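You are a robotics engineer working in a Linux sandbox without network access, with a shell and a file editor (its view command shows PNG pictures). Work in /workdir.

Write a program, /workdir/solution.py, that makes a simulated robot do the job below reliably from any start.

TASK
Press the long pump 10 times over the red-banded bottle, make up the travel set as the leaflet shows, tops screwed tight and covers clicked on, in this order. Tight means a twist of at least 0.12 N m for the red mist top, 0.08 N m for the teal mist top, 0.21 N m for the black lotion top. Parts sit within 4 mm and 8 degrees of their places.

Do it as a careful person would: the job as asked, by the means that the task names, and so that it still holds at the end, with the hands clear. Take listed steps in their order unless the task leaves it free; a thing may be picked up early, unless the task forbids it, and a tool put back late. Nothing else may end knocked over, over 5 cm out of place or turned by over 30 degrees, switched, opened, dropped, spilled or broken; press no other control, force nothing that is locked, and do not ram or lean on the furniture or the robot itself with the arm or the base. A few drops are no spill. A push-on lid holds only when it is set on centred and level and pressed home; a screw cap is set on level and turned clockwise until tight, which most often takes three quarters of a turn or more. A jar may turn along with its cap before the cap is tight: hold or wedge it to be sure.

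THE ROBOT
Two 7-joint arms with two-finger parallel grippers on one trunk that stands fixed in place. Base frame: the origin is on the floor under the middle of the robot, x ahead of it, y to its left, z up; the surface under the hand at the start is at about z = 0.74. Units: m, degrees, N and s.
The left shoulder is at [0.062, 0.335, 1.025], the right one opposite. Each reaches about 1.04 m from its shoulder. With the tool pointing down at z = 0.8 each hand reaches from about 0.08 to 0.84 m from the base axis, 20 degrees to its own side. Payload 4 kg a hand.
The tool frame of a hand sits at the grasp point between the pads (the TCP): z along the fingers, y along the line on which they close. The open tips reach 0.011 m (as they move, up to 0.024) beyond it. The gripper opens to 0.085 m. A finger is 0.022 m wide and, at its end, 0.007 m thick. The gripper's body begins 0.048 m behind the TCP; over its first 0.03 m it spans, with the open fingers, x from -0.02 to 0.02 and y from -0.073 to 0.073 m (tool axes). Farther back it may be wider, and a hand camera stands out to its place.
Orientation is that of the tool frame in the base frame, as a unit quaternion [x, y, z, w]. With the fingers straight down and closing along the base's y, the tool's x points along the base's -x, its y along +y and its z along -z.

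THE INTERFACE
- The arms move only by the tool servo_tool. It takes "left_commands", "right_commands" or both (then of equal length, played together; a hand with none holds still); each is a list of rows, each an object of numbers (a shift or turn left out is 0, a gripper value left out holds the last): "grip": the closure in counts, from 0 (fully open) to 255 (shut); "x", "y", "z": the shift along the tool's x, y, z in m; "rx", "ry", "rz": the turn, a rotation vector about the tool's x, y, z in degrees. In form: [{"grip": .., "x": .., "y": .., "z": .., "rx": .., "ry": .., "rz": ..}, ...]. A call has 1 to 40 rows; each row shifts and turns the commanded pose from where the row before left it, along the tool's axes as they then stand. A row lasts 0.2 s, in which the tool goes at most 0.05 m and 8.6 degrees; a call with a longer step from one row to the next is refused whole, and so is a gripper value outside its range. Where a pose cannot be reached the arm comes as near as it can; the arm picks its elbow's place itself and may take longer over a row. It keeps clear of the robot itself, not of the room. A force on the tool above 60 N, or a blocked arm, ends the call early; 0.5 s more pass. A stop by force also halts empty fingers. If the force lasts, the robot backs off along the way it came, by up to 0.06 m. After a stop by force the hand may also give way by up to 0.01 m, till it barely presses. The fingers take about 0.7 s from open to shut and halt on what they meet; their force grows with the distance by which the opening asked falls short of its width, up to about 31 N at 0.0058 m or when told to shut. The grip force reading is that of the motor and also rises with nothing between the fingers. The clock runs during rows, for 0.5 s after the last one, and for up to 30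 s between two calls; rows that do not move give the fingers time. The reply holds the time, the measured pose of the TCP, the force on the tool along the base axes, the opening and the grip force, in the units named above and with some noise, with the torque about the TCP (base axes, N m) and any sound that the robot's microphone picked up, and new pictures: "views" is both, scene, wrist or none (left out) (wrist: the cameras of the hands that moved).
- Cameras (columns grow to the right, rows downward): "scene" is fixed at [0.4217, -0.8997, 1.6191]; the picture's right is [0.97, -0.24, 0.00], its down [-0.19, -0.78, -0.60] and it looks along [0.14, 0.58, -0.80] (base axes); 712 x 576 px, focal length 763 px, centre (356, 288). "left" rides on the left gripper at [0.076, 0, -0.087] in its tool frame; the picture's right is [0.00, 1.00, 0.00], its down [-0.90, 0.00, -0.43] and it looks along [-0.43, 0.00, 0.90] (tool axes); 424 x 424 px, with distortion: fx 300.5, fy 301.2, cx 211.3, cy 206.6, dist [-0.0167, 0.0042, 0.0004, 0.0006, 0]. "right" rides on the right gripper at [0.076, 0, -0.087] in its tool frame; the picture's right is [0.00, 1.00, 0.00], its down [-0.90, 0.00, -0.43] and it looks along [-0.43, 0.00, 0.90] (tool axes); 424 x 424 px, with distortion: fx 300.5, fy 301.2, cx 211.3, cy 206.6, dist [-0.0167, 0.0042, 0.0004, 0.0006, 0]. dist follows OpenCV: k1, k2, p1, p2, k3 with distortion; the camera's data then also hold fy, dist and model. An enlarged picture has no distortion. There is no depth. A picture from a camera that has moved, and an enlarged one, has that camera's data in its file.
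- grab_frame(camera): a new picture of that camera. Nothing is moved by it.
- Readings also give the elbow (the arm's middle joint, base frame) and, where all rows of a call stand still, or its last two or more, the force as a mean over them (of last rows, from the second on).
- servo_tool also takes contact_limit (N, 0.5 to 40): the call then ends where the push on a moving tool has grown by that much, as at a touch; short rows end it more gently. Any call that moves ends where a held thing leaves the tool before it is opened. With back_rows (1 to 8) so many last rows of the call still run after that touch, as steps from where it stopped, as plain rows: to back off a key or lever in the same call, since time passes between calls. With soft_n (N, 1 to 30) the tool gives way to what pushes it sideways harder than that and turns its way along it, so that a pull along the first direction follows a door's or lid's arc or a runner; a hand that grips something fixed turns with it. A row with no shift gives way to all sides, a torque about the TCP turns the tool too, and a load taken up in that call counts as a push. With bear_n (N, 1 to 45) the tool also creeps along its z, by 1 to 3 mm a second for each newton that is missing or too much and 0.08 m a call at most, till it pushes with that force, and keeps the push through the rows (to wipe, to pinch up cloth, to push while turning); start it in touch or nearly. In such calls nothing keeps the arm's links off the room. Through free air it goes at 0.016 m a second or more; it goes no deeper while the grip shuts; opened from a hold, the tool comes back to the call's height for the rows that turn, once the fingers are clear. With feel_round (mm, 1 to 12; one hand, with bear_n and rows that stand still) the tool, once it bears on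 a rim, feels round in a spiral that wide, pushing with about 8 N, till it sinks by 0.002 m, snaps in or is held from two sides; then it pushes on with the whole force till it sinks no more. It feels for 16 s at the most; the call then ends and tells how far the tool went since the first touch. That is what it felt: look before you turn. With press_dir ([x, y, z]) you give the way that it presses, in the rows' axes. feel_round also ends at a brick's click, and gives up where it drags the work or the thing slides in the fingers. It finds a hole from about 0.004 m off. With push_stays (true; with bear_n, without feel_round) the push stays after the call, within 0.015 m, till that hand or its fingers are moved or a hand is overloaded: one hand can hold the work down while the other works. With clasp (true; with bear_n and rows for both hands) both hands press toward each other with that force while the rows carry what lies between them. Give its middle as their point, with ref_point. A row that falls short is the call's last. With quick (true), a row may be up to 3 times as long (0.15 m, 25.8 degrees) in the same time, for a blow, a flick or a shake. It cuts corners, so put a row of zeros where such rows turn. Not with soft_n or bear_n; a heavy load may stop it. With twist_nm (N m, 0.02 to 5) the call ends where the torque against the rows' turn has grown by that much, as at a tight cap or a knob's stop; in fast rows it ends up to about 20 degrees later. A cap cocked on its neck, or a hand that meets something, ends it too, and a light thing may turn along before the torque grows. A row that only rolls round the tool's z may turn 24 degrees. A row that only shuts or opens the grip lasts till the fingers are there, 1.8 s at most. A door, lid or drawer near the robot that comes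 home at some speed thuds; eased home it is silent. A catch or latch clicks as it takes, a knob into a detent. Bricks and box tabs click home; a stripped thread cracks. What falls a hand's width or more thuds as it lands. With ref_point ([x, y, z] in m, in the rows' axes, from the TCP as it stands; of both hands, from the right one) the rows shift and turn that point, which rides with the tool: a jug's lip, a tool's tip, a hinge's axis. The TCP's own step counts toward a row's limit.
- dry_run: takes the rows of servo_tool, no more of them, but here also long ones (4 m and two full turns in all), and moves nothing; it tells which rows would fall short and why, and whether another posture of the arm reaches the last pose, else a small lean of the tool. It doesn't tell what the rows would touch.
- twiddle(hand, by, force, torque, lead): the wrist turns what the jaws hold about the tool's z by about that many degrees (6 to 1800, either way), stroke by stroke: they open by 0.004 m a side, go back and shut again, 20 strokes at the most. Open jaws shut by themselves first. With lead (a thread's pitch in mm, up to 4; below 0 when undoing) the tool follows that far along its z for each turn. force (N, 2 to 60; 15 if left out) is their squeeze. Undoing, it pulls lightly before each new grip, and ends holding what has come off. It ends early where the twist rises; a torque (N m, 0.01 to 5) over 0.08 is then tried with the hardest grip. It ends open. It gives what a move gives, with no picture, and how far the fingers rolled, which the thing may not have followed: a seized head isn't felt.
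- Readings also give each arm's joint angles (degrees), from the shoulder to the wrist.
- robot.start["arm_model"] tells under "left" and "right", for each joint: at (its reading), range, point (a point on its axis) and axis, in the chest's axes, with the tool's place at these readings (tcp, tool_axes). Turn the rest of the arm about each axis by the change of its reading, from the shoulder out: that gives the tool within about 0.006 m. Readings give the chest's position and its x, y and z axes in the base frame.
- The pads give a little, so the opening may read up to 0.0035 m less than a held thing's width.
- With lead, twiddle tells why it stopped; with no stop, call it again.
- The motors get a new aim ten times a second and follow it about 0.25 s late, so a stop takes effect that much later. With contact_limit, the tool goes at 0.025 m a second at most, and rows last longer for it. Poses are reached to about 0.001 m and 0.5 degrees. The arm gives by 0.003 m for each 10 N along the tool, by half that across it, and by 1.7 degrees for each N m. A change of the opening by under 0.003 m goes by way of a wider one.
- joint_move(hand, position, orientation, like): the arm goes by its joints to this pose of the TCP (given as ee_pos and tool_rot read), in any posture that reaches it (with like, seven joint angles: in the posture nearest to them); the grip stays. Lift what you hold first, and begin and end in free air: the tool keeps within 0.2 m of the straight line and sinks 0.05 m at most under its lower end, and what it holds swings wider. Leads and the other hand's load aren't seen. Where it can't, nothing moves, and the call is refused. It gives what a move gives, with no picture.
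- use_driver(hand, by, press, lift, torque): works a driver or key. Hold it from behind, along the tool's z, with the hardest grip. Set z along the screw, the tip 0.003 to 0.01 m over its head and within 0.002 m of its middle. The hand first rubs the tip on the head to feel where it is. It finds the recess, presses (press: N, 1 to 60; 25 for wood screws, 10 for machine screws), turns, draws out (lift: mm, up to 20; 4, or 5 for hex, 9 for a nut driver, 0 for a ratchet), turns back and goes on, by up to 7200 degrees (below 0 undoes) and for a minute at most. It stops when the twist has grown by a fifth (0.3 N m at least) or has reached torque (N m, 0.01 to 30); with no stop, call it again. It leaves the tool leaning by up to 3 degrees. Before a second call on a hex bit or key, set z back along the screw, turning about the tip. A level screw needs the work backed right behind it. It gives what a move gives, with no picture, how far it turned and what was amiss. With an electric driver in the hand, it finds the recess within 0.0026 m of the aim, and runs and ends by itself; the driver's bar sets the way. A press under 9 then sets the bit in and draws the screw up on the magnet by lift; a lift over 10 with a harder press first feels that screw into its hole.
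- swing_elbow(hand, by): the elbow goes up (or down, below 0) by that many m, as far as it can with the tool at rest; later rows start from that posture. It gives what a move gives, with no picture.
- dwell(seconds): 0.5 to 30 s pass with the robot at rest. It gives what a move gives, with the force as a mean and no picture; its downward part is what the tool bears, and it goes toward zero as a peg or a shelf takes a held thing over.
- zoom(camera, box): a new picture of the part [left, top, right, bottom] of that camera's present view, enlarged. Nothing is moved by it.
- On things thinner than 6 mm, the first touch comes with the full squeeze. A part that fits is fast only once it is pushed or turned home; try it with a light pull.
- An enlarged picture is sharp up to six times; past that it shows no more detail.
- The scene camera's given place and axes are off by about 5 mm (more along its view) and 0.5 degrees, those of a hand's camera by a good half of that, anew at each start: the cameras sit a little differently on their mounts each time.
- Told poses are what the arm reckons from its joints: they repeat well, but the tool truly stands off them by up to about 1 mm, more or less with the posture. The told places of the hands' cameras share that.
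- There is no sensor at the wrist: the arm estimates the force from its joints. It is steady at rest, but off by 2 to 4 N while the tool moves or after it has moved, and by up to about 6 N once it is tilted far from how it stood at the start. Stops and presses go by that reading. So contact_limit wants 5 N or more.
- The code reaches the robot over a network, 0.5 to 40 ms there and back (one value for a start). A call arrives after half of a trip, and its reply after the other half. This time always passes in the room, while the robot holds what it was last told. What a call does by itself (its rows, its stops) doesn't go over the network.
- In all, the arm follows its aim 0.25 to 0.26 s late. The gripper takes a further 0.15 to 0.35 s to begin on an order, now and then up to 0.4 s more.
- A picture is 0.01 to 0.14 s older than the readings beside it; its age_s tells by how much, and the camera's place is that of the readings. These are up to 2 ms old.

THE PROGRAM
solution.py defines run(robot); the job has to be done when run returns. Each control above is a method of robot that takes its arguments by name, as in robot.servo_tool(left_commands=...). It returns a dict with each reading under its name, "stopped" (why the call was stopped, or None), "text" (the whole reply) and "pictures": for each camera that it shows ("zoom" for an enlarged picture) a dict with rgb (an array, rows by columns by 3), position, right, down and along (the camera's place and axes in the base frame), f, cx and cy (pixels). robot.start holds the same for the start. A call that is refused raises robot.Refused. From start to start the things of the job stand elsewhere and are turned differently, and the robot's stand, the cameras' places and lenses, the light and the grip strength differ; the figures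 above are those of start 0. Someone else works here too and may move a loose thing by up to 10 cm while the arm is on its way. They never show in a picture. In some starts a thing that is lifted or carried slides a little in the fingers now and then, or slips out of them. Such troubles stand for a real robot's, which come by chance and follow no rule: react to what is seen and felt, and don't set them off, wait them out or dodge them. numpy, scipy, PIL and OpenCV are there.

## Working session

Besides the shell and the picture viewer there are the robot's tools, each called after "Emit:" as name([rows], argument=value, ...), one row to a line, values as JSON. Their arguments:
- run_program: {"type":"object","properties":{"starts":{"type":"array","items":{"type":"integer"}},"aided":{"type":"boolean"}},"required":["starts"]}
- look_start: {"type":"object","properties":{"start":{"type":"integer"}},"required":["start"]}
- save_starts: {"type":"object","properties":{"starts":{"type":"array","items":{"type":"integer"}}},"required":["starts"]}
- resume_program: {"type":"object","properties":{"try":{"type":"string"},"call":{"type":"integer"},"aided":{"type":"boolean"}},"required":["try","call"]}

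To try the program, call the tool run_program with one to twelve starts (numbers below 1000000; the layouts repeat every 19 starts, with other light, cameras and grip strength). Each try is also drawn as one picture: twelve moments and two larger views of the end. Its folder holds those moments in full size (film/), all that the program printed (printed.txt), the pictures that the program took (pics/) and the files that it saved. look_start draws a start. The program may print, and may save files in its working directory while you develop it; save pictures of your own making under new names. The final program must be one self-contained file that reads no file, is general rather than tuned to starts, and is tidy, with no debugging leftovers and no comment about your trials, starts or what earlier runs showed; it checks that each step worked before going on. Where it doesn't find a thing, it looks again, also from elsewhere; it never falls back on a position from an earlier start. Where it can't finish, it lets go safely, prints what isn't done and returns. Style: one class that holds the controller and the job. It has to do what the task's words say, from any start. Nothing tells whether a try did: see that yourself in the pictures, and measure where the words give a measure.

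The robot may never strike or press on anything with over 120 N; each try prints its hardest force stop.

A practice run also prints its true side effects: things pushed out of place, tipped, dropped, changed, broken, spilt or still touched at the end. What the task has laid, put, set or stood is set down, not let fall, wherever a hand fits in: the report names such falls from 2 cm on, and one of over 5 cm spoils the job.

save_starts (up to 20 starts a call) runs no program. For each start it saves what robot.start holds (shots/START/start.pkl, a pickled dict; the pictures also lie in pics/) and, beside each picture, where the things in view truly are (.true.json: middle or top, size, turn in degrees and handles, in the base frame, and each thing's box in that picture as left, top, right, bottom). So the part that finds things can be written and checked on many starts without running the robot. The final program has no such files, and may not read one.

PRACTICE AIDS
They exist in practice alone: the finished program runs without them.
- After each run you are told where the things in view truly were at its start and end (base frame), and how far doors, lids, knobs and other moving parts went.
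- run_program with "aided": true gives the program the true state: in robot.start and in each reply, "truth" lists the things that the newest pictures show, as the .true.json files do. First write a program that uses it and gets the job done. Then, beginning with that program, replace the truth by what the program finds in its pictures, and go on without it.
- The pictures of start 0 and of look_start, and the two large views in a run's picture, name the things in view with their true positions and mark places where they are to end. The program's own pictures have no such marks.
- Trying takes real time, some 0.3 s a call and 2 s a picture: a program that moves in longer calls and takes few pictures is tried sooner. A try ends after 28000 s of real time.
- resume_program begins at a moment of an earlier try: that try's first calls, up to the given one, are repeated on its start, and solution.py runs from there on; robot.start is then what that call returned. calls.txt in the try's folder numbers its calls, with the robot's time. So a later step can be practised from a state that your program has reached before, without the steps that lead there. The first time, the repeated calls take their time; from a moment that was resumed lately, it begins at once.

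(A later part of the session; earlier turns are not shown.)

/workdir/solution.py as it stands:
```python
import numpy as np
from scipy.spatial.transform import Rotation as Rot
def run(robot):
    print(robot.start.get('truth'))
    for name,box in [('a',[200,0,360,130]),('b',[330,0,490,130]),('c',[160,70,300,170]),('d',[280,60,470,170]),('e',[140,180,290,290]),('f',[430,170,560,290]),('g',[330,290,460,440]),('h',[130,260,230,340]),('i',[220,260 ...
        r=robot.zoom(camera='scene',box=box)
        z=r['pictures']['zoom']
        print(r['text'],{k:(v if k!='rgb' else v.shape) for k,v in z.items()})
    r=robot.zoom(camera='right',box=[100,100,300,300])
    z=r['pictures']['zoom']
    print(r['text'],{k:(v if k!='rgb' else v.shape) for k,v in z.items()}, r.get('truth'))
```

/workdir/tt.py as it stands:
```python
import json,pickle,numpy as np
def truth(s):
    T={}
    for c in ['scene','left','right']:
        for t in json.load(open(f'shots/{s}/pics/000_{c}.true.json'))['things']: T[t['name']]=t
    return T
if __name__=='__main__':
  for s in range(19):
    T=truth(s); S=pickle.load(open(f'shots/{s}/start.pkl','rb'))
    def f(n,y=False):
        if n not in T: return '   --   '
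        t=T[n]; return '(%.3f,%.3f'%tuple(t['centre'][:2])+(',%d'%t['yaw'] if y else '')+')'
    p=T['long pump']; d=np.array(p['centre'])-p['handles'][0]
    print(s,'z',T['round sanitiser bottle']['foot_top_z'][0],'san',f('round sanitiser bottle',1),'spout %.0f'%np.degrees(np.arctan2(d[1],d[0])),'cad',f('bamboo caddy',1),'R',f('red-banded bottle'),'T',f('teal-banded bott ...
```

Emit:
run_program(starts=[7], aided=true)

```text
start 7: the program ran to its end; ended at 0 s after 10 calls; force stops 0; side effects: none; picture: runs/003_start7/film.png
truly, at the start (base frame, m): long pump middle [0.732, -0.672, 0.94], slid to -0.0 (shut 0.0, open 0.02); red-banded bottle middle [0.471, -0.539, 0.785], turned 139.0 degrees; bamboo caddy middle [0.613, -0.447, 0.755], turned -89.0 degrees; teal-banded bottle middle [0.527, -0.559, 0.785], turned -79.0 degrees; black-banded bottle middle [0.609, -0.613, 0.785], turned -122.0 degrees; balm jar middle [0.721, -0.527, 0.762], turned -161.0 degrees; red mist top middle [0.722, -0.308, 0.794], turned 175.0 degrees; red cover middle [0.603, -0.297, 0.754], turned -5.0 degrees; teal mist top middle [0.718, -0.355, 0.794], turned 175.0 degrees; teal cover middle [0.629, -0.234, 0.754], turned -5.0 degrees; black lotion top middle [0.727, -0.26, 0.793], turned 175.0 degrees; red arcade button middle [0.57, -0.065, 0.754], turned 0.0 degrees; blue arcade button middle [0.57, -0.125, 0.754], turned 0.0 degrees; red arcade button middle [0.63, -0.065, 0.754], turned 0.0 degrees; yellow arcade button middle [0.63, -0.125, 0.754], turned 0.0 degrees
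truly, at the end (base frame, m): long pump middle [0.732, -0.672, 0.94], slid to -0.0 (shut 0.0, open 0.02); red-banded bottle middle [0.471, -0.539, 0.785], turned 139.0 degrees; bamboo caddy middle [0.613, -0.447, 0.755], turned -89.0 degrees; teal-banded bottle middle [0.527, -0.559, 0.785], turned -79.0 degrees; black-banded bottle middle [0.609, -0.613, 0.785], turned -122.0 degrees; balm jar middle [0.721, -0.527, 0.762], turned -161.0 degrees; red mist top middle [0.722, -0.308, 0.794], turned 175.0 degrees; red cover middle [0.603, -0.297, 0.754], turned -5.0 degrees; teal mist top middle [0.718, -0.355, 0.794], turned 175.0 degrees; teal cover middle [0.629, -0.234, 0.754], turned -5.0 degrees; black lotion top middle [0.727, -0.26, 0.793], turned 175.0 degrees; red arcade button middle [0.57, -0.065, 0.754], turned 0.0 degrees; blue arcade button middle [0.57, -0.125, 0.754], turned 0.0 degrees; red arcade button middle [0.63, -0.065, 0.754], turned 0.0 degrees; yellow arcade button middle [0.63, -0.125, 0.754], turned 0.0 degrees
truly, parts that move: long pump slides from 0 (shut) to 20 (open) mm: -0 at the start, -0 to -0 on the way, -0 at the end
 its own {'position': array([ 0.2298, -0.4488,  1.2218]), 'right': array([-4.0e-04,  1.0e+00, -1.9e-03]), 'down': array([0.9026, 0.0012, 0.4304]), 'along': array([ 0.4304, -0.0015, -0.9026]), 'f': 634.2, 'cx': 236.1, 'cy': 226.0, 'age_s': 0.113, 'rgb': (424, 424, 3)} [{'name': 'long pump', 'centre': [0.732, -0.672, 0.94], 'handles': [[0.734, -0.686, 0.948]], 'moves': 'slides', 'axis': [0.0, 0.0, -1.0], 'now': -0.0, 'shut_open': [0.0, 0.02]}, {'name': 'red-banded bottle', 'centre': [0.471, -0.539, 0.785], 'size': [0.031, 0.031, 0.091], 'yaw': 139.0, 'tilt': 0, 'foot_top_z': [0.74, 0.831]}, {'name': 'bamboo caddy',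 'centre': [0.613, -0.447, 0.755], 'size': [0.215, 0.068, 0.03], 'yaw': -89.0, 'tilt': 0, 'foot_top_z': [0.74, 0.77]}, {'name': 'teal-banded bottle', 'centre': [0.527, -0.559, 0.785], 'size': [0.031, 0.031, 0.091], 'yaw': -79.0, 'tilt': 0, 'foot_top_z': [0.74, 0.831]}, {'name': 'black-banded bottle', 'centre': [0.609, -0.613, 0.785], 'size': [0.031, 0.031, 0.091], 'yaw': -122.0, 'tilt': 0, 'foot_top_z': [0.74, 0.831]}, {'name': 'balm jar', 'centre': [0.721, -0.527, 0.762], 'size': [0.042, 0.042, 0.043], 'yaw': -161.0, 'tilt': 0, 'foot_top_z': [0.74, 0.783]}, {'name': 'red mist top', 'centre': [0.722, -0.308, 0.794], 'size': [0.023, 0.023, 0.094], 'yaw': 175.0, 'tilt': 0, 'foot_top_z': [0.747, 0.84]}, {'name': 'red cover', 'centre': [0.603, -0.297, 0.754], 'size': [0.019, 0.018, 0.028], 'yaw': -5.0, 'tilt': 0, 'foot_top_z': [0.74, 0.768]}, {'name': 'teal mist top', 'centre': [0.718, -0.355, 0.794], 'size': [0.023, 0.023, 0.094], 'yaw': 175.0, 'tilt': 0, 'foot_top_z': [0.747, 0.84]}, {'name': 'teal cover', 'centre': [0.629, -0.234, 0.754], 'size': [0.019, 0.018, 0.028], 'yaw': -5.0, 'tilt': 0, 'foot_top_z': [0.74, 0.768]}, {'name': 'black lotion top', 'centre': [0.727, -0.26, 0.793], 'size': [0.023, 0.023, 0.092], 'yaw': 175.0, 'tilt': 0, 'foot_top_z': [0.747, 0.838]}, {'name': 'red arcade button', 'centre': [0.57, -0.065, 0.754], 'size': [0.033, 0.033, 0.029], 'yaw': 0.0, 'tilt': 0, 'foot_top_z': [0.74, 0.769]}, {'name': 'blue arcade button', 'centre': [0.57, -0.125, 0.754], 'size': [0.033, 0.033, 0.029], 'yaw': 0.0, 'tilt': 0, 'foot_top_z': [0.74, 0.769]}, {'name': 'red arcade button', 'centre': [0.63, -0.065, 0.754], 'size': [0.033, 0.033, 0.029], 'yaw': 0.0, 'tilt': 0, 'foot_top_z': [0.74, 0.769]}, {'name': 'yellow arcade button', 'centre': [0.63, -0.125, 0.754], 'size':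 [0.033, 0.033, 0.029], 'yaw': 0.0, 'tilt': 0, 'foot_top_z': [0.74, 0.769]}]
```

```bash
cd /workdir; sed -i "s/T\['round sanitiser bottle'\]\['foot_top_z'\]\[0\]/T['bamboo caddy']['foot_top_z'][0]/; s/f('round sanitiser bottle',1)/'(%.3f,%.3f)'%tuple(p['handles'][0][:2])/" tt.py; python3 tt.py; ls runs/003_start7 runs/003_start7/pics; cat runs/003_start7/calls.txt | cut -c1-200; sed -n 2,4p runs/003_start7/printed.txt | cut -c1-600; python3 -c "
from PIL import Image
import glob
fs=sorted(glob.glob('runs/003_start7/pics/*zoom*.png'))
print([(f,Image.open(f).size) for f in fs])
"
```

```text
0 z 0.74 san (0.704,-0.565) spout 118 cad (0.522,-0.209,-113) R (0.561,-0.416) T (0.558,-0.612) K (0.490,-0.431) jar (0.697,-0.321) rtop (0.750,-0.197,175) rc (0.631,-0.186) tc (0.657,-0.123) cam [ 0.42 -0.9   1.62] 763
1 z 0.74 san (0.692,-0.620) spout 120 cad (0.650,-0.434,153) R (0.459,-0.363) T (0.409,-0.696) K (0.512,-0.671) jar (0.719,-0.110) rtop (0.662,-0.257,174) rc (0.543,-0.244) tc (0.569,-0.181) cam [ 0.34 -1.03  1.55] 638
2 z 0.74 san (0.687,-0.566) spout 103 cad (0.514,-0.453,-71) R (0.510,-0.680) T (0.655,-0.399) K (0.509,-0.194) jar (0.732,-0.438) rtop (0.679,-0.193,179) rc (0.559,-0.190) tc (0.581,-0.125) cam [ 0.37 -0.35  1.83] 597
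3 z 0.74 san (0.803,-0.552) spout 150 cad (0.612,-0.342,-97) R (0.478,-0.535) T (0.464,-0.384) K (0.660,-0.548) jar (0.574,-0.562) rtop (0.724,-0.175,179) rc (0.604,-0.172) tc (0.626,-0.108) cam [ 0.32 -0.3   1.86] 628
4 z 0.74 san (0.778,-0.647) spout 111 cad (0.580,-0.372,-141) R (0.666,-0.559) T (0.588,-0.581) K (0.803,-0.462) jar (0.784,-0.334) rtop (0.750,-0.187,-176) rc (0.630,-0.196) tc (0.646,-0.129) cam [ 0.27 -0.08  2.02] 710
5 z 0.74 san (0.645,-0.567) spout 90 cad (0.613,-0.394,-178) R (0.454,-0.372) T (0.378,-0.336) K (0.309,-0.534) jar (0.538,-0.568) rtop (0.569,-0.240,172) rc (0.450,-0.224) tc (0.479,-0.162) cam [ 0.21 -0.03  2.14] 791
6 z 0.74 san (0.749,-0.544) spout 126 cad (0.487,-0.347,120) R (0.486,-0.503) T (0.672,-0.459) K (0.758,-0.406) jar (0.734,-0.693) rtop (0.729,-0.251,168) rc (0.612,-0.227) tc (0.644,-0.168) cam [ 0.36 -0.53  1.86] 791
7 z 0.74 san (0.734,-0.686) spout 98 cad (0.613,-0.447,-89) R (0.471,-0.539) T (0.527,-0.559) K (0.609,-0.613) jar (0.721,-0.527) rtop (0.722,-0.308,175) rc (0.603,-0.297) tc (0.629,-0.234) cam [ 0.39 -0.53  1.84] 791
8 z 0.74 san (0.770,-0.529) spout 141 cad (0.611,-0.325,-91) R (0.540,-0.412) T (0.774,-0.286) K (0.478,-0.245) jar (0.719,-0.352) rtop (0.710,-0.164,-179) rc (0.590,-0.165) tc (0.609,-0.100) cam [ 0.43 -0.28  1.83] 569
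9 z 0.74 san (0.691,-0.551) spout 129 cad (0.695,-0.350,-3) R (0.669,-0.656) T (0.565,-0.487) K (0.524,-0.407) jar (0.478,-0.558) rtop (0.677,-0.188,-169) rc (0.559,-0.212) tc (0.566,-0.144) cam [ 0.39 -0.21  1.86] 623
10 z 0.74 san (0.752,-0.592) spout 129 cad (0.612,-0.376,-84) R (0.753,-0.369) T (0.502,-0.370) K (0.702,-0.393) jar (0.509,-0.455) rtop (0.701,-0.135,-174) rc (0.582,-0.147) tc (0.595,-0.080) cam [0.2  0.15 1.96] 720
11 z 0.74 san (0.751,-0.571) spout 90 cad (0.452,-0.343,160) R (0.613,-0.443) T (0.535,-0.582) K (0.789,-0.373) jar (0.512,-0.113) rtop (0.721,-0.197,177) rc (0.601,-0.190) tc (0.625,-0.126) cam [ 0.37 -0.34  1.87] 558
12 z 0.74 san (0.693,-0.589) spout 107 cad (0.514,-0.576,-177) R (0.442,-0.252) T (0.645,-0.479) K (0.389,-0.424) jar (0.505,-0.350) rtop (0.630,-0.237,175) rc (0.510,-0.226) tc (0.536,-0.163) cam [ 0.34 -0.34  1.85] 579
13 z 0.74 san (0.646,-0.628) spout 155 cad (0.359,-0.437,-48) R (0.555,-0.488) T (0.572,-0.313) K (0.629,-0.392) jar (0.622,-0.482) rtop (0.644,-0.220,-169) rc (0.527,-0.243) tc (0.534,-0.175) cam [ 0.24 -0.23  1.84] 694
14 z 0.74 san (0.694,-0.688) spout 120 cad (0.561,-0.411,99) R (0.491,-0.744) T (0.443,-0.477) K (0.611,-0.577) jar (0.424,-0.403) rtop (0.665,-0.271,180) rc (0.545,-0.270) tc (0.566,-0.205) cam [ 0.33 -0.31  1.85] 582
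15 z 0.74 san (0.750,-0.572) spout 129 cad (0.685,-0.357,-168) R (0.673,-0.451) T (0.485,-0.525) K (0.491,-0.418) jar (0.439,-0.342) rtop (0.629,-0.172,-163) rc (0.514,-0.208) tc (0.514,-0.140) cam [ 0.37 -0.15  1.86] 538
16 z 0.74 san (0.674,-0.519) spout 115 cad (0.480,-0.321,-135) R (0.529,-0.569) T (0.643,-0.303) K (0.719,-0.399) jar (0.705,-0.309) rtop (0.670,-0.165,180) rc (0.550,-0.165) tc (0.570,-0.100) cam [ 0.31 -0.05  1.78] 597
17 z 0.74 san (0.740,-0.567) spout 94 cad (0.528,-0.332,-112) R (0.611,-0.562) T (0.741,-0.266) K (0.566,-0.506) jar (0.664,-0.397) rtop (0.678,-0.146,-179) rc (0.558,-0.148) tc (0.577,-0.082) cam [ 0.37 -0.23  1.83] 554
18 z 0.74 san (0.703,-0.610) spout 135 cad (0.532,-0.426,89) R (0.621,-0.376) T (0.535,-0.617) K (0.719,-0.341) jar (0.674,-0.499) rtop (0.652,-0.200,178) rc (0.532,-0.196) tc (0.554,-0.132) cam [ 0.33 -0.09  1.82] 574
runs/003_start7:
calls.txt
film
film.png
pics
printed.txt
solution.py

runs/003_start7/pics:
000_left.json
000_left.png
000_right.json
000_right.png
000_scene.json
000_scene.png
001_zoom.json
001_zoom.png
002_zoom.json
002_zoom.png
003_zoom.json
003_zoom.png
004_zoom.json
004_zoom.png
005_zoom.json
005_zoom.png
006_zoom.json
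006_zoom.png
007_zoom.json
007_zoom.png
008_zoom.json
008_zoom.png
009_zoom.json
009_zoom.png
010_zoom.json
010_zoom.png
1 0.0 s zoom
2 0.1 s zoom
3 0.1 s zoom
4 0.1 s zoom
5 0.2 s zoom
6 0.2 s zoom
7 0.2 s zoom
8 0.3 s zoom
9 0.3 s zoom
10 0.3 s zoom
4.43 times; it has an f, cx and cy of its own {'position': array([ 0.391 , -0.5277,  1.8441]), 'right': array([ 0.0596, -0.9982,  0.    ]), 'down': array([-0.9697, -0.0579, -0.2373]), 'along': array([ 0.2369,  0.0141, -0.9714]), 'f': 3506.0, 'cx': 692.7, 'cy': 1276.1, 'age_s': 0.099, 'rgb': (576, 712, 3)}
4.43 times; it has an f, cx and cy of its own {'position': array([ 0.391 , -0.5277,  1.8441]), 'right': array([ 0.0596, -0.9982,  0.    ]), 'down': array([-0.9697, -0.0579, -0.2373]), 'along': array([ 0.2369,  0.0141, -0.9714]), 'f': 3506.0, 'cx': 116.7, 'cy': 1276.1, 'age_s': 0.129, 'rgb': (576, 712, 3)}
5.09 times; it has an f, cx and cy of its own {'position': array([ 0.391 , -0.5277,  1.8441]), 'right': array([ 0.0596, -0.9982,  0.    ]), 'down': array([-0.9697, -0.0579, -0.2373]), 'along': array([ 0.2369,  0.0141, -0.9714]), 'f': 4024.2, 'cx': 996.8, 'cy': 1142.4, 'age_s': 0.103, 'rgb': (576, 712, 3)}
[('runs/003_start7/pics/001_zoom.png', (712, 576)), ('runs/003_start7/pics/002_zoom.png', (712, 576)), ('runs/003_start7/pics/003_zoom.png', (712, 576)), ('runs/003_start7/pics/004_zoom.png', (712, 576)), ('runs/003_start7/pics/005_zoom.png', (712, 576)), ('runs/003_start7/pics/006_zoom.png', (712, 576)), ('runs/003_start7/pics/007_zoom.png', (712, 576)), ('runs/003_start7/pics/008_zoom.png', (712, 576)), ('runs/003_start7/pics/009_zoom.png', (712, 576)), ('runs/003_start7/pics/010_zoom.png', (424, 424))]
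```

View /workdir/runs/003_start7/film.png

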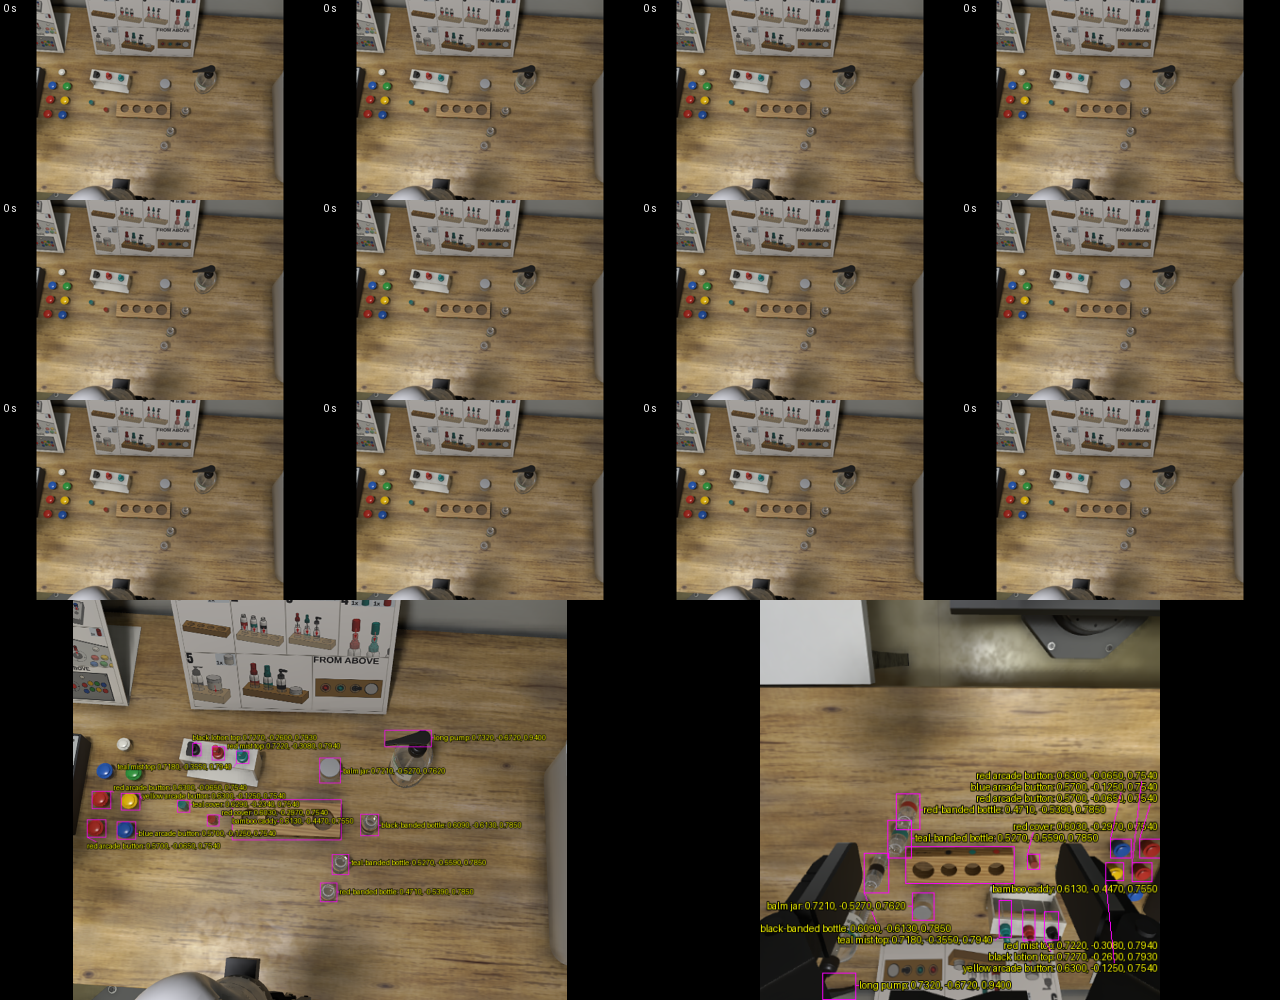

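```bash
cd /workdir; cat > mont.py <<'E'
import sys,glob
from PIL import Image, ImageDraw
def mont(fs,out,cols=3,size=None,label=True):
    ims=[Image.open(f).convert('RGB') for f in fs]
    if size: ims=[i.resize((size,int(size*i.size[1]/i.size[0])),Image.LANCZOS) for i in ims]
    w=max(i.size[0] for i in ims);h=max(i.size[1] for i in ims)
    W=Image.new('RGB',(w*min(cols,len(ims)),h*((len(ims)+cols-1)//cols)))
    for k,i in enumerate(ims):
        W.paste(i,(w*(k%cols),h*(k//cols)))
        if label: ImageDraw.Draw(W).text((w*(k%cols)+3,h*(k//cols)+3),fs[k].split('/')[-1][:-4],fill=(255,255,0))
    W.save(out)
if __name__=='__main__':
    mont(sys.argv[4:],sys.argv[1],int(sys.argv[2]),int(sys.argv[3]) or None)
E
python3 mont.py v/a.png 2 0 runs/003_start7/pics/00[1-4]_zoom.png; python3 mont.py v/b.png 2 0 runs/003_start7/pics/00[5679]_zoom.png
```

```text
(no output)
```

View /workdir/v/a.png

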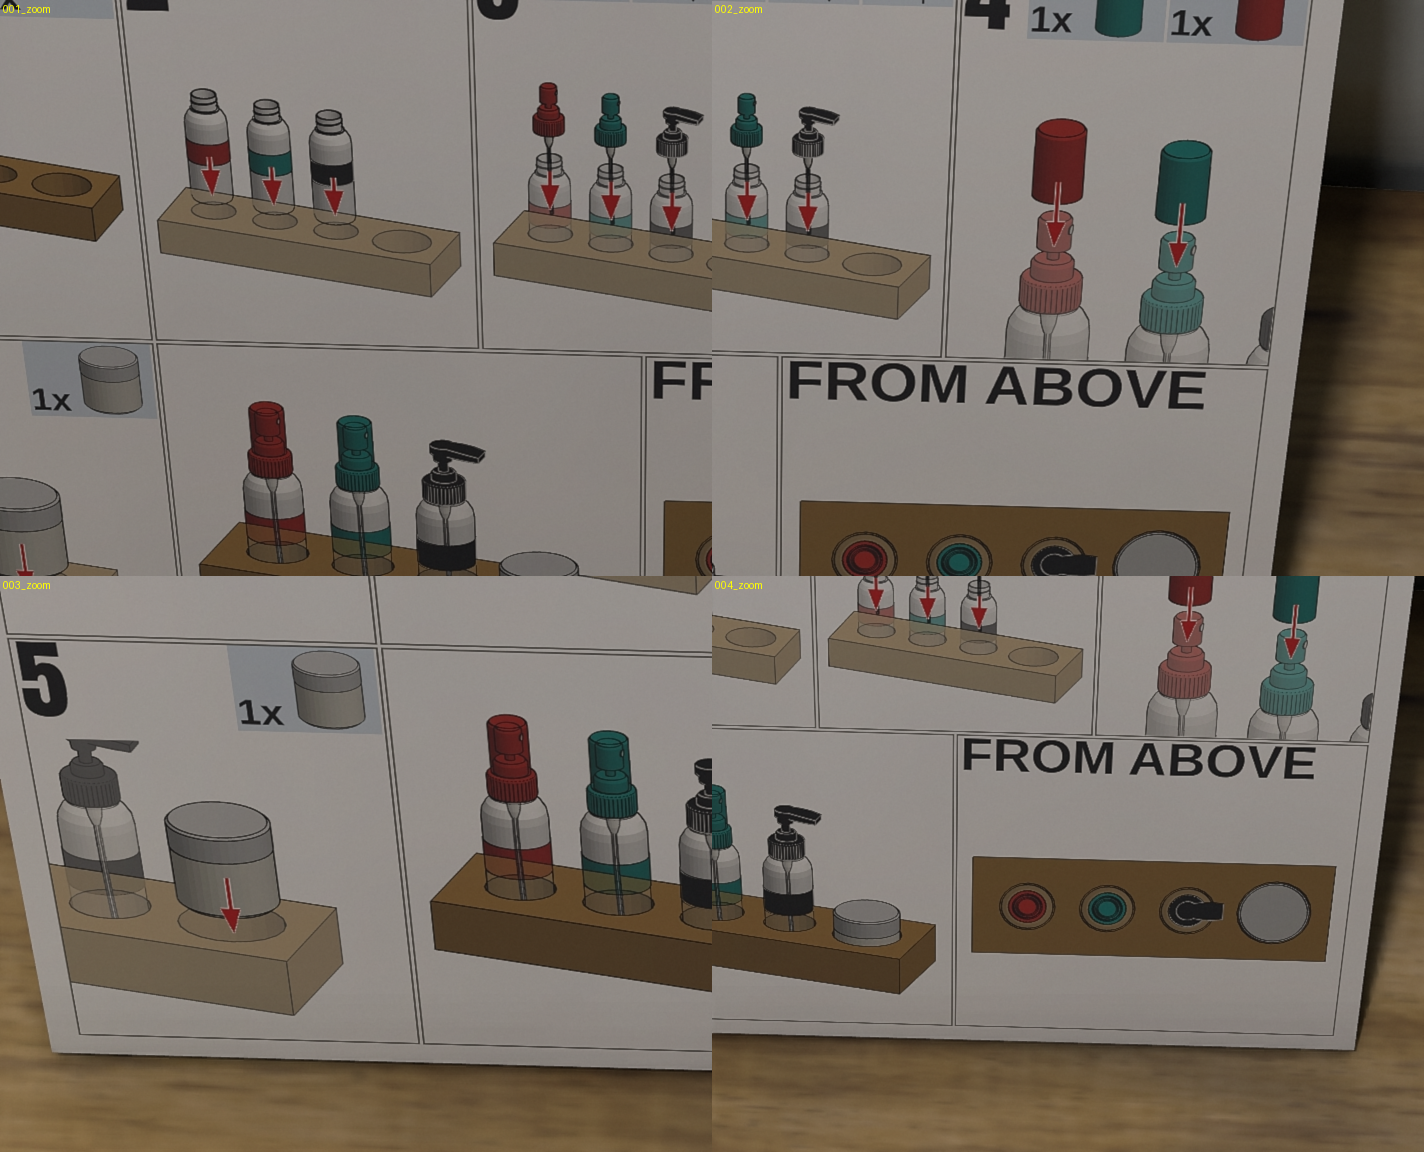

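View /workdir/v/b.png

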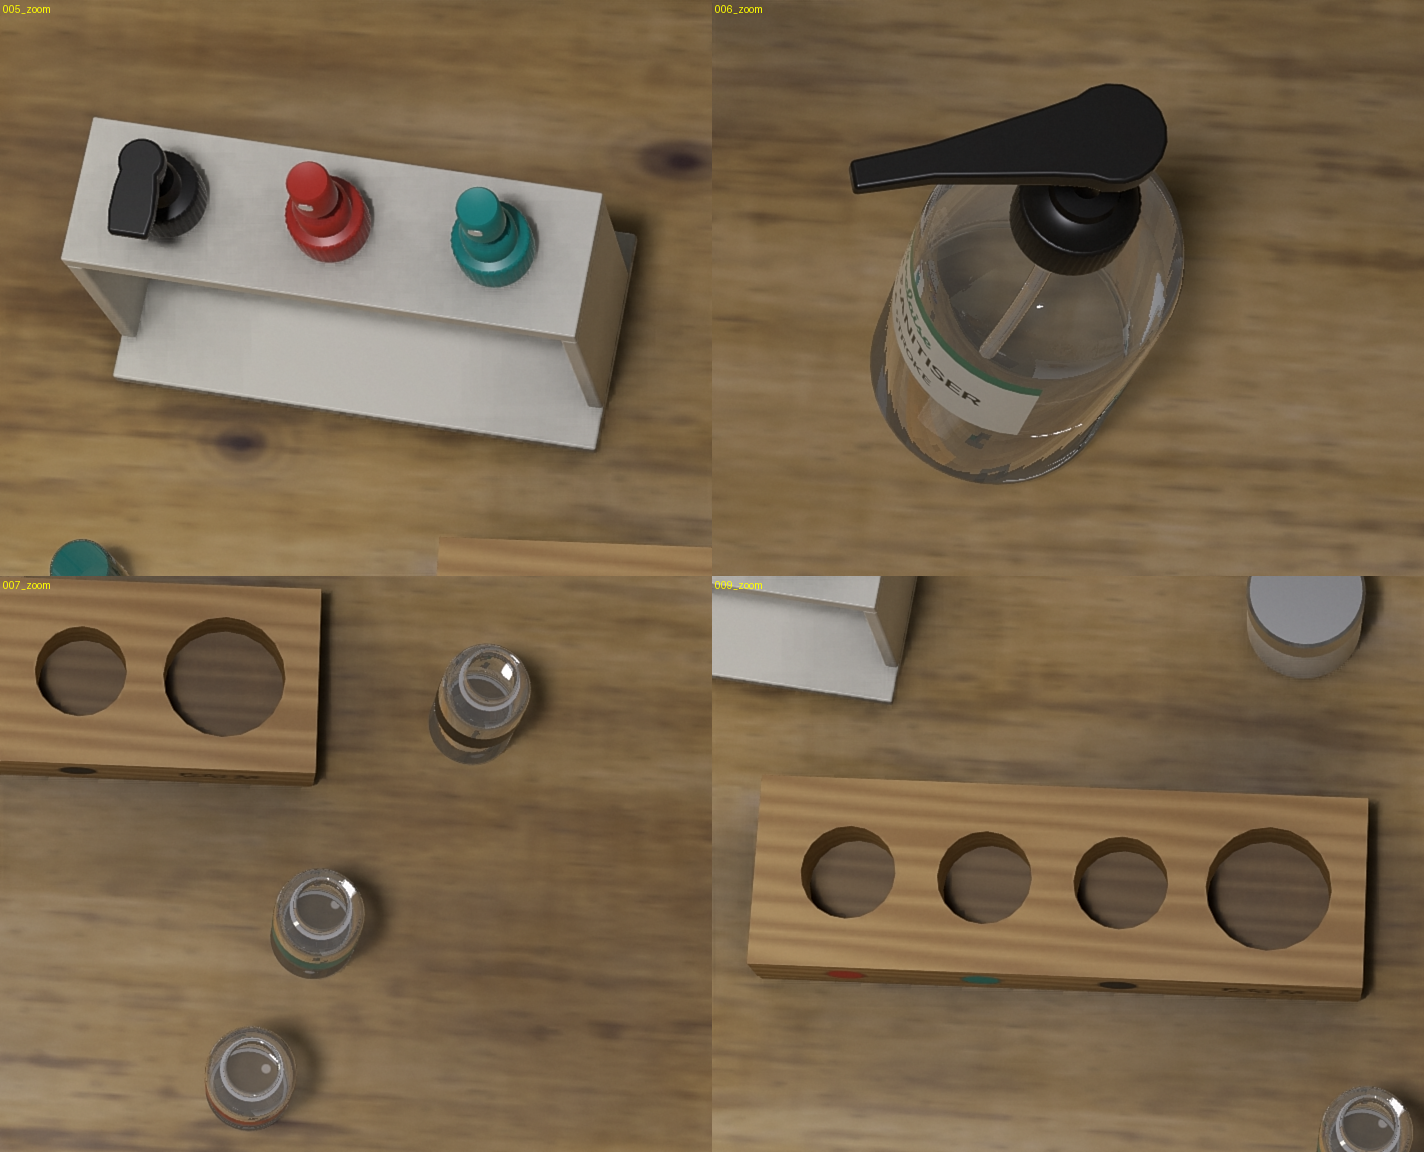

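```bash
cd /workdir; mkdir -p dev; cat > dev/base.py <<'E'
import numpy as np, cv2, time, pickle
from scipy.spatial.transform import Rotation as Rot
np.set_printoptions(precision=4, suppress=True, linewidth=200)
def down(yaw, pitch=0.0):
    """tool pointing down; yaw 0: camera on the -x side. pitch>0 leans the fingers forward (away from the camera side)"""
    return Rot.from_euler('z', yaw, degrees=True) * Rot.from_euler('y', -pitch, degrees=True) * Rot.from_quat([0, 1, 0, 0])
def cam_pose(target, dist, yaw, elev):
    """tool pose so that the camera looks at target from dist, with elev degrees below the horizontal"""
    R = down(yaw, 90-elev-25.4)
    along = R.apply([-0.429, 0, 0.903])
    c = np.asarray(target) - dist*along
    return c - R.apply([0.076, 0, -0.087]), R
class Dev:
    def __init__(s, robot):
        s.r = robot; s.last = dict(robot.start); s.T = {}; s.upd(robot.start); s.log=[]
    def upd(s, r):
        s.last.update({k:v for k,v in r.items() if k!='pictures'})
        seen={}
        for t in r.get('truth') or []: s.T[t['name']] = t
        return r
    def pose(s, h):
        return np.array(s.last[h+'_ee_pos']), Rot.from_quat(s.last[h+'_tool_rot'])
    def rows(s, h, p, R, v=0.04, w=8.0, grip=None, start=None):
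        p0, R0 = start or s.pose(h)
        if R is None: R = R0
        rv = (R0.inv()*R).as_rotvec()
        n = int(max(np.ceil(np.linalg.norm(p-p0)/v), np.ceil(np.degrees(np.linalg.norm(rv))/w), 1))
        out=[]
        for i in range(n):
            Ri = R0*Rot.from_rotvec(rv*i/n)
            d = Ri.inv().apply((p-p0)/n); a = np.degrees(rv/n)
            row = dict(zip(['x','y','z','rx','ry','rz'], map(float, list(d)+list(a))))
            if grip is not None: row['grip']=grip
            out.append(row)
        return out
    def servo(s, h, rows, **kw):
        for i in range(0,len(rows),40):
            r = s.upd(s.r.servo_tool(**{h+'_commands': rows[i:i+40]}, **kw))
            if r['stopped']: break
        return r
    def go(s, h, p, R=None, v=0.04, w=8.0, grip=None, tag='', **kw):
        p=np.array(p,float)
        r = s.servo(h, s.rows(h, p, R, v, w, grip), **kw)
        s.show(h, tag+' go', p)
        return r
    def show(s,h,tag,p=None):
        r=s.last
        print('%6.1f'%r['clock'], h[0], tag, np.array(r[h+'_ee_pos']), '' if p is None else 'err %s'%((np.array(r[h+'_ee_pos'])-p)*1000).round(1), 'F',r[h+'_contact_force'], 'T', r[h+'_ft_torque'], 'gap',r[h+'_finger_gap'], r[h+'_gripper_force'], 'j', np.round(r[h+'_joint angles']).astype(int).tolist(), r['stopped'] or '')
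    def grip(s,h,g):
        r=s.servo(h,[{'grip':g}]); s.show(h,'grip %s'%g); return r
    def pic(s,c):
        return s.upd(s.r.grab_frame(camera=c))['pictures'][c]
    def zoom(s,c,box):
        return s.upd(s.r.zoom(camera=c,box=[int(b) for b in box]))['pictures']['zoom']
    def zoom_at(s,c,P,size):
        if c=='scene': cam=s.r.start['pictures']['scene']; pos=cam['position']; M=np.array([cam['right'],cam['down'],cam['along']])
        else:
            cam=s.r.start['pictures'][c]; p,R=s.pose(c); pos=p+R.apply([0.076,0,-0.087]); M=R.apply([[0,1,0],[-0.903,0,-0.429],[-0.429,0,0.903]])
        q=M@(np.asarray(P)-pos); u=cam['f']*q[0]/q[2]+cam['cx']; v=cam['f']*q[1]/q[2]+cam['cy']; h=cam['f']*size/q[2]/2
        H,W=cam['rgb'].shape[:2]
        return s.zoom(c,[max(u-h,0),max(v-h,0),min(u+h,W),min(v+h,H)])
    def at(s,n): return np.array(s.T[n]['centre'])
E
cat > mk.sh <<'E'
#!/bin/bash
cat dev/base.py "$@" > solution.py
E
chmod +x mk.sh
cat > dev/e1.py <<'E'
def run(robot):
    d=Dev(robot); h='right'
    t0=time.time()
    R=d.at('red-banded bottle'); 
    r=d.go(h,*cam_pose(R,0.25,0,45)); print(r['text']); print(r.keys())
    d.pic(h); d.zoom_at(h,R,0.12)
    d.pic('scene')
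    P=d.at('red mist top')
    d.go(h,[0.45,-0.4,1.0],down(0))
    d.go(h,*cam_pose(P,0.27,0,35)); d.pic(h); d.zoom_at(h,P,0.16); d.zoom_at(h,P+[0,0,0.025],0.06);d.zoom_at(h,d.at('black lotion top')+[0,0,0.025],0.06)
    d.zoom_at(h,d.at('red cover'),0.06)
    P=d.at('long pump')
    d.go(h,[0.45,-0.5,1.05],down(0))
    d.go(h,*cam_pose(P-[0,0,0.06],0.33,0,30)); d.pic(h); d.zoom_at(h,P-[0,0,0.09],0.26);d.zoom_at(h,P+[0,0.015,-0.01],0.12)
    d.go(h,[0.45,-0.3,1.05],down(0))
    # the hands look at each other
    d.go(h,[0.45,-0.15,0.95],down(0))
    d.go('left',*cam_pose([0.45,-0.15,1.05],0.45,-90,15)); d.pic('left'); d.zoom_at('left',[0.45,-0.15,1.05],0.3)
    d.go(h,[0.45,-0.15,0.95],down(-90)); d.zoom_at('left',[0.45,-0.15,1.05],0.3)
    d.grip(h,180); d.zoom_at('left',[0.45,-0.15,1.0],0.2); d.pic(h)
    for g in [0,40,80,120,160,200,220,240,255]: d.grip(h,g)
    print(time.time()-t0)
E
./mk.sh dev/e1.py
```

```text
(no output)
```

Emit:
run_program(starts=[7], aided=true)

```text
start 7: the program ran to its end; ended at 34 s after 35 calls; force stops 0; side effects: none; picture: runs/004_start7/film.png
truly, at the start (base frame, m): long pump middle [0.732, -0.672, 0.94], slid to -0.0 (shut 0.0, open 0.02); red-banded bottle middle [0.471, -0.539, 0.785], turned 139.0 degrees; bamboo caddy middle [0.613, -0.447, 0.755], turned -89.0 degrees; teal-banded bottle middle [0.527, -0.559, 0.785], turned -79.0 degrees; black-banded bottle middle [0.609, -0.613, 0.785], turned -122.0 degrees; balm jar middle [0.721, -0.527, 0.762], turned -161.0 degrees; red mist top middle [0.722, -0.308, 0.794], turned 175.0 degrees; red cover middle [0.603, -0.297, 0.754], turned -5.0 degrees; teal mist top middle [0.718, -0.355, 0.794], turned 175.0 degrees; teal cover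 middle [0.629, -0.234, 0.754], turned -5.0 degrees; black lotion top middle [0.727, -0.26, 0.793], turned 175.0 degrees; red arcade button middle [0.57, -0.065, 0.754], turned 0.0 degrees; blue arcade button middle [0.57, -0.125, 0.754], turned 0.0 degrees; red arcade button middle [0.63, -0.065, 0.754], turned 0.0 degrees; yellow arcade button middle [0.63, -0.125, 0.754], turned 0.0 degrees
truly, at the end (base frame, m): long pump middle [0.732, -0.672, 0.94], slid to -0.0 (shut 0.0, open 0.02); red-banded bottle middle [0.471, -0.539, 0.785], turned 139.0 degrees; bamboo caddy middle [0.613, -0.447, 0.755], turned -89.0 degrees; teal-banded bottle middle [0.527, -0.559, 0.785], turned -79.0 degrees; black-banded bottle middle [0.609, -0.613, 0.785], turned -122.0 degrees; balm jar middle [0.721, -0.527, 0.762], turned -161.0 degrees; red mist top middle [0.722, -0.308, 0.794], turned 175.0 degrees; red cover middle [0.603, -0.297, 0.754], turned -5.0 degrees; teal mist top middle [0.718, -0.355, 0.794], turned 175.0 degrees; teal cover middle [0.629, -0.234, 0.754], turned -5.0 degrees; black lotion top middle [0.727, -0.26, 0.793], turned 175.0 degrees; blue arcade button middle [0.57, -0.125, 0.754], turned 0.0 degrees; red arcade button middle [0.57, -0.065, 0.754], turned 0.0 degrees; yellow arcade button middle [0.63, -0.125, 0.754], turned 0.0 degrees; red arcade button middle [0.63, -0.065, 0.754], turned 0.0 degrees; black lotion pump middle [0.721, -0.259, 0.851], slid to -0.0 (shut 0.0, open 0.006)
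truly, parts that move: long pump slides from 0 (shut) to 20 (open) mm: -0 at the start, -0 to -0 on the way, -0 at the end; teal mist button slides from 0 (shut) to 5 (open) mm: -0 at the start, -0 to -0 on the way, -0 at the end; red mist button slides from 0 (shut) to 5 (open) mm: -0 at the start, -0 to -0 on the way, -0 at the end; black lotion pump slides from 0 (shut) to 6 (open) mm: -0 at the start, -0 to -0 on the way, -0 at the end
9, 98, 6, 67, -176] 
   5.4 r  go [ 0.6091 -0.307   0.9099] err [-0.8  1.  -0.8] F [-0.7, -1.1, 0.5] T [0.26, -0.07, 0.17] gap 0.0852 0.1 j [10, 25, 10, 111, -12, 15, -172] 
   7.7 r  go [ 0.4492 -0.5003  1.0495] err [-0.8 -0.3 -0.5] F [-0.6, 0.4, 1.7] T [0.08, -0.16, -0.03] gap 0.0852 0.1 j [-5, 16, 26, 88, -8, 77, -148] 
   9.4 r  go [ 0.5586 -0.6723  1.0159] err [ 0.4 -0.3 -0.5] F [-0.7, -1.5, 0.0] T [0.31, -0.02, 0.27] gap 0.0852 0.1 j [-34, 27, 19, 89, -45, 51, -106] 
  12.1 r  go [ 0.4504 -0.3007  1.0485] err [ 0.4 -0.7 -1.5] F [-1.0, -0.4, -0.1] T [0.21, -0.3, -0.03] gap 0.0852 0.0 j [34, 13, 38, 94, -8, 76, -176] 
  13.6 r  go [ 0.4493 -0.1574  0.9559] err [-0.7 -7.4  5.9] F [-0.4, -0.9, -0.2] T [0.32, -0.11, 0.0] gap 0.0852 0.0 j [64, 30, 61, 100, -28, 68, -176] 
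  18.3 l  go [0.4494 0.1627 1.1675] err [-0.6 -6.4 -0.3] F [-0.2, 0.5, 1.0] T [0.13, 0.05, -0.04] gap 0.0852 0.0 j [-16, 84, -167, 91, 73, 117, 175] 
  20.2 r  go [ 0.4489 -0.1554  0.9536] err [-1.1 -5.4  3.6] F [-1.2, -0.9, 0.9] T [0.32, -0.17, 0.05] gap 0.0852 0.1 j [66, 76, 122, 100, -68, 118, -175] 
  21.9 r grip 180 [ 0.449  -0.1556  0.9537]  F [-1.8, -1.1, 1.4] T [0.33, -0.23, 0.08] gap 0.0248 0.1 j [66, 76, 122, 100, -68, 118, -175] 
  23.7 r grip 0 [ 0.449  -0.1556  0.9537]  F [-1.8, -0.7, 1.7] T [0.24, -0.22, 0.06] gap 0.0852 0.0 j [66, 76, 122, 100, -68, 118, -175] 
  24.8 r grip 40 [ 0.449  -0.1556  0.9537]  F [-1.7, -0.9, 1.7] T [0.27, -0.21, 0.04] gap 0.0725 0.1 j [66, 76, 122, 100, -68, 118, -175] 
  26.1 r grip 80 [ 0.449  -0.1556  0.9537]  F [-1.8, -0.8, 1.6] T [0.26, -0.24, 0.03] gap 0.0583 0.1 j [66, 76, 122, 100, -68, 118, -175] 
  27.2 r grip 120 [ 0.449  -0.1556  0.9537]  F [-1.7, -0.8, 1.6] T [0.26, -0.22, 0.0] gap 0.0451 0.1 j [66, 76, 122, 100, -68, 118, -175] 
  28.6 r grip 160 [ 0.449  -0.1556  0.9537]  F [-1.6, -0.6, 1.5] T [0.26, -0.24, -0.01] gap 0.0312 0.1 j [66, 76, 122, 100, -68, 118, -175] 
  29.7 r grip 200 [ 0.449  -0.1556  0.9537]  F [-1.8, -0.5, 1.5] T [0.25, -0.23, 0.03] gap 0.0184 0.1 j [66, 76, 122, 100, -68, 118, -175] 
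  30.8 r grip 220 [ 0.449  -0.1556  0.9537]  F [-1.8, -0.7, 1.6] T [0.27, -0.23, 0.02] gap 0.0112 0.1 j [66, 76, 122, 100, -68, 118, -175] 
  32.4 r grip 240 [ 0.449  -0.1556  0.9537]  F [-1.8, -0.5, 1.4] T [0.26, -0.24, 0.01] gap 0.0053 0.0 j [66, 76, 122, 100, -68, 118, -175] 
  33.5 r grip 255 [ 0.449  -0.1556  0.9537]  F [-1.7, -0.6, 1.5] T [0.28, -0.23, 0.01] gap 0.0 24.2 j [66, 76, 122, 100, -68, 118, -175] 
37.63948893547058
```

```bash
cd /workdir; head -24 runs/004_start7/printed.txt | cut -c1-400; ls runs/004_start7/pics/*.png; cd runs/004_start7/pics; python3 /workdir/mont.py /workdir/v/a.png 4 424 $(ls *.png | grep -v ^000 | grep -v scene)
```

```text
   1.9 r  go [ 0.3951 -0.5383  0.9052] err [ 0.1  0.7 -0. ] F [0.1, -0.4, 1.1] T [0.16, 0.11, 0.16] gap 0.0852 0.1 j [-82, 22, -51, 123, 13, 27, -156] 
clock: 1.9
left_ee_pos: [0.4587, -0.0365, 1.1603]
left_tool_rot: [-0.001, 1.0, 0.001, 0.0]
left_contact_force: [0.2, -0.5, 0.5]
left_ft_torque: [0.02, -0.07, 0.09]
left_finger_gap: 0.0852
left_gripper_force: 0.1
left_joint angles: [42.4, 35.6, -0.4, 35.4, 0.3, 109.1, 137.3]
left_elbow: [0.2437, 0.1691, 1.3669]
right_ee_pos: [0.3951, -0.5383, 0.9052]
right_tool_rot: [-0.001, 0.986, 0.001, 0.167]
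right_contact_force: [0.1, -0.4, 1.1]
right_ft_torque: [0.16, 0.11, 0.16]
right_finger_gap: 0.0852
right_gripper_force: 0.1
right_joint angles: [-82.0, 22.3, -51.1, 122.8, 13.4, 27.4, -155.5]
right_elbow: [0.074, -0.485, 1.4161]
right joints allow a turn about the tool's z of: [70.0, -360.0]
chest position: [-0.0, 0.0001, 1.0248]
chest axes: [[1.0, 0.0, 0.0], [0.0, 1.0, 0.0], [0.0, 0.0, 1.0]]
dict_keys(['stopped', 'text', 'clock', 'left_ee_pos', 'left_tool_rot', 'left_contact_force', 'left_ft_torque', 'left_finger_gap', 'left_gripper_force', 'left_joint angles', 'left_elbow', 'right_ee_pos', 'right_tool_rot', 'right_contact_force', 'right_ft_torque', 'right_finger_gap', 'right_gripper_force', 'right_joint angles', 'right_elbow', "right joints allow a turn about the tool's z of", 'chest
   3.6 r  go [ 0.4495 -0.4005  1.0001] err [-0.5 -0.5  0.1] F [-0.5, 0.2, 0.2] T [0.14, -0.1, -0.07] gap 0.0852 0.0 j [-25, 15, -19, 98, 6, 67, -176] 
   5.4 r  go [ 0.6091 -0.307   0.9099] err [-0.8  1.  -0.8] F [-0.7, -1.1, 0.5] T [0.26, -0.07, 0.17] gap 0.0852 0.1 j [10, 25, 10, 111, -12, 15, -172] 
runs/004_start7/pics/000_left.png
runs/004_start7/pics/000_right.png
runs/004_start7/pics/000_scene.png
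runs/004_start7/pics/002_right.png
runs/004_start7/pics/003_zoom.png
runs/004_start7/pics/004_scene.png
runs/004_start7/pics/007_right.png
runs/004_start7/pics/008_zoom.png
runs/004_start7/pics/009_zoom.png
runs/004_start7/pics/010_zoom.png
runs/004_start7/pics/011_zoom.png
runs/004_start7/pics/015_right.png
runs/004_start7/pics/016_zoom.png
runs/004_start7/pics/017_zoom.png
runs/004_start7/pics/022_left.png
runs/004_start7/pics/023_zoom.png
runs/004_start7/pics/026_zoom.png
runs/004_start7/pics/028_zoom.png
runs/004_start7/pics/029_right.png
```

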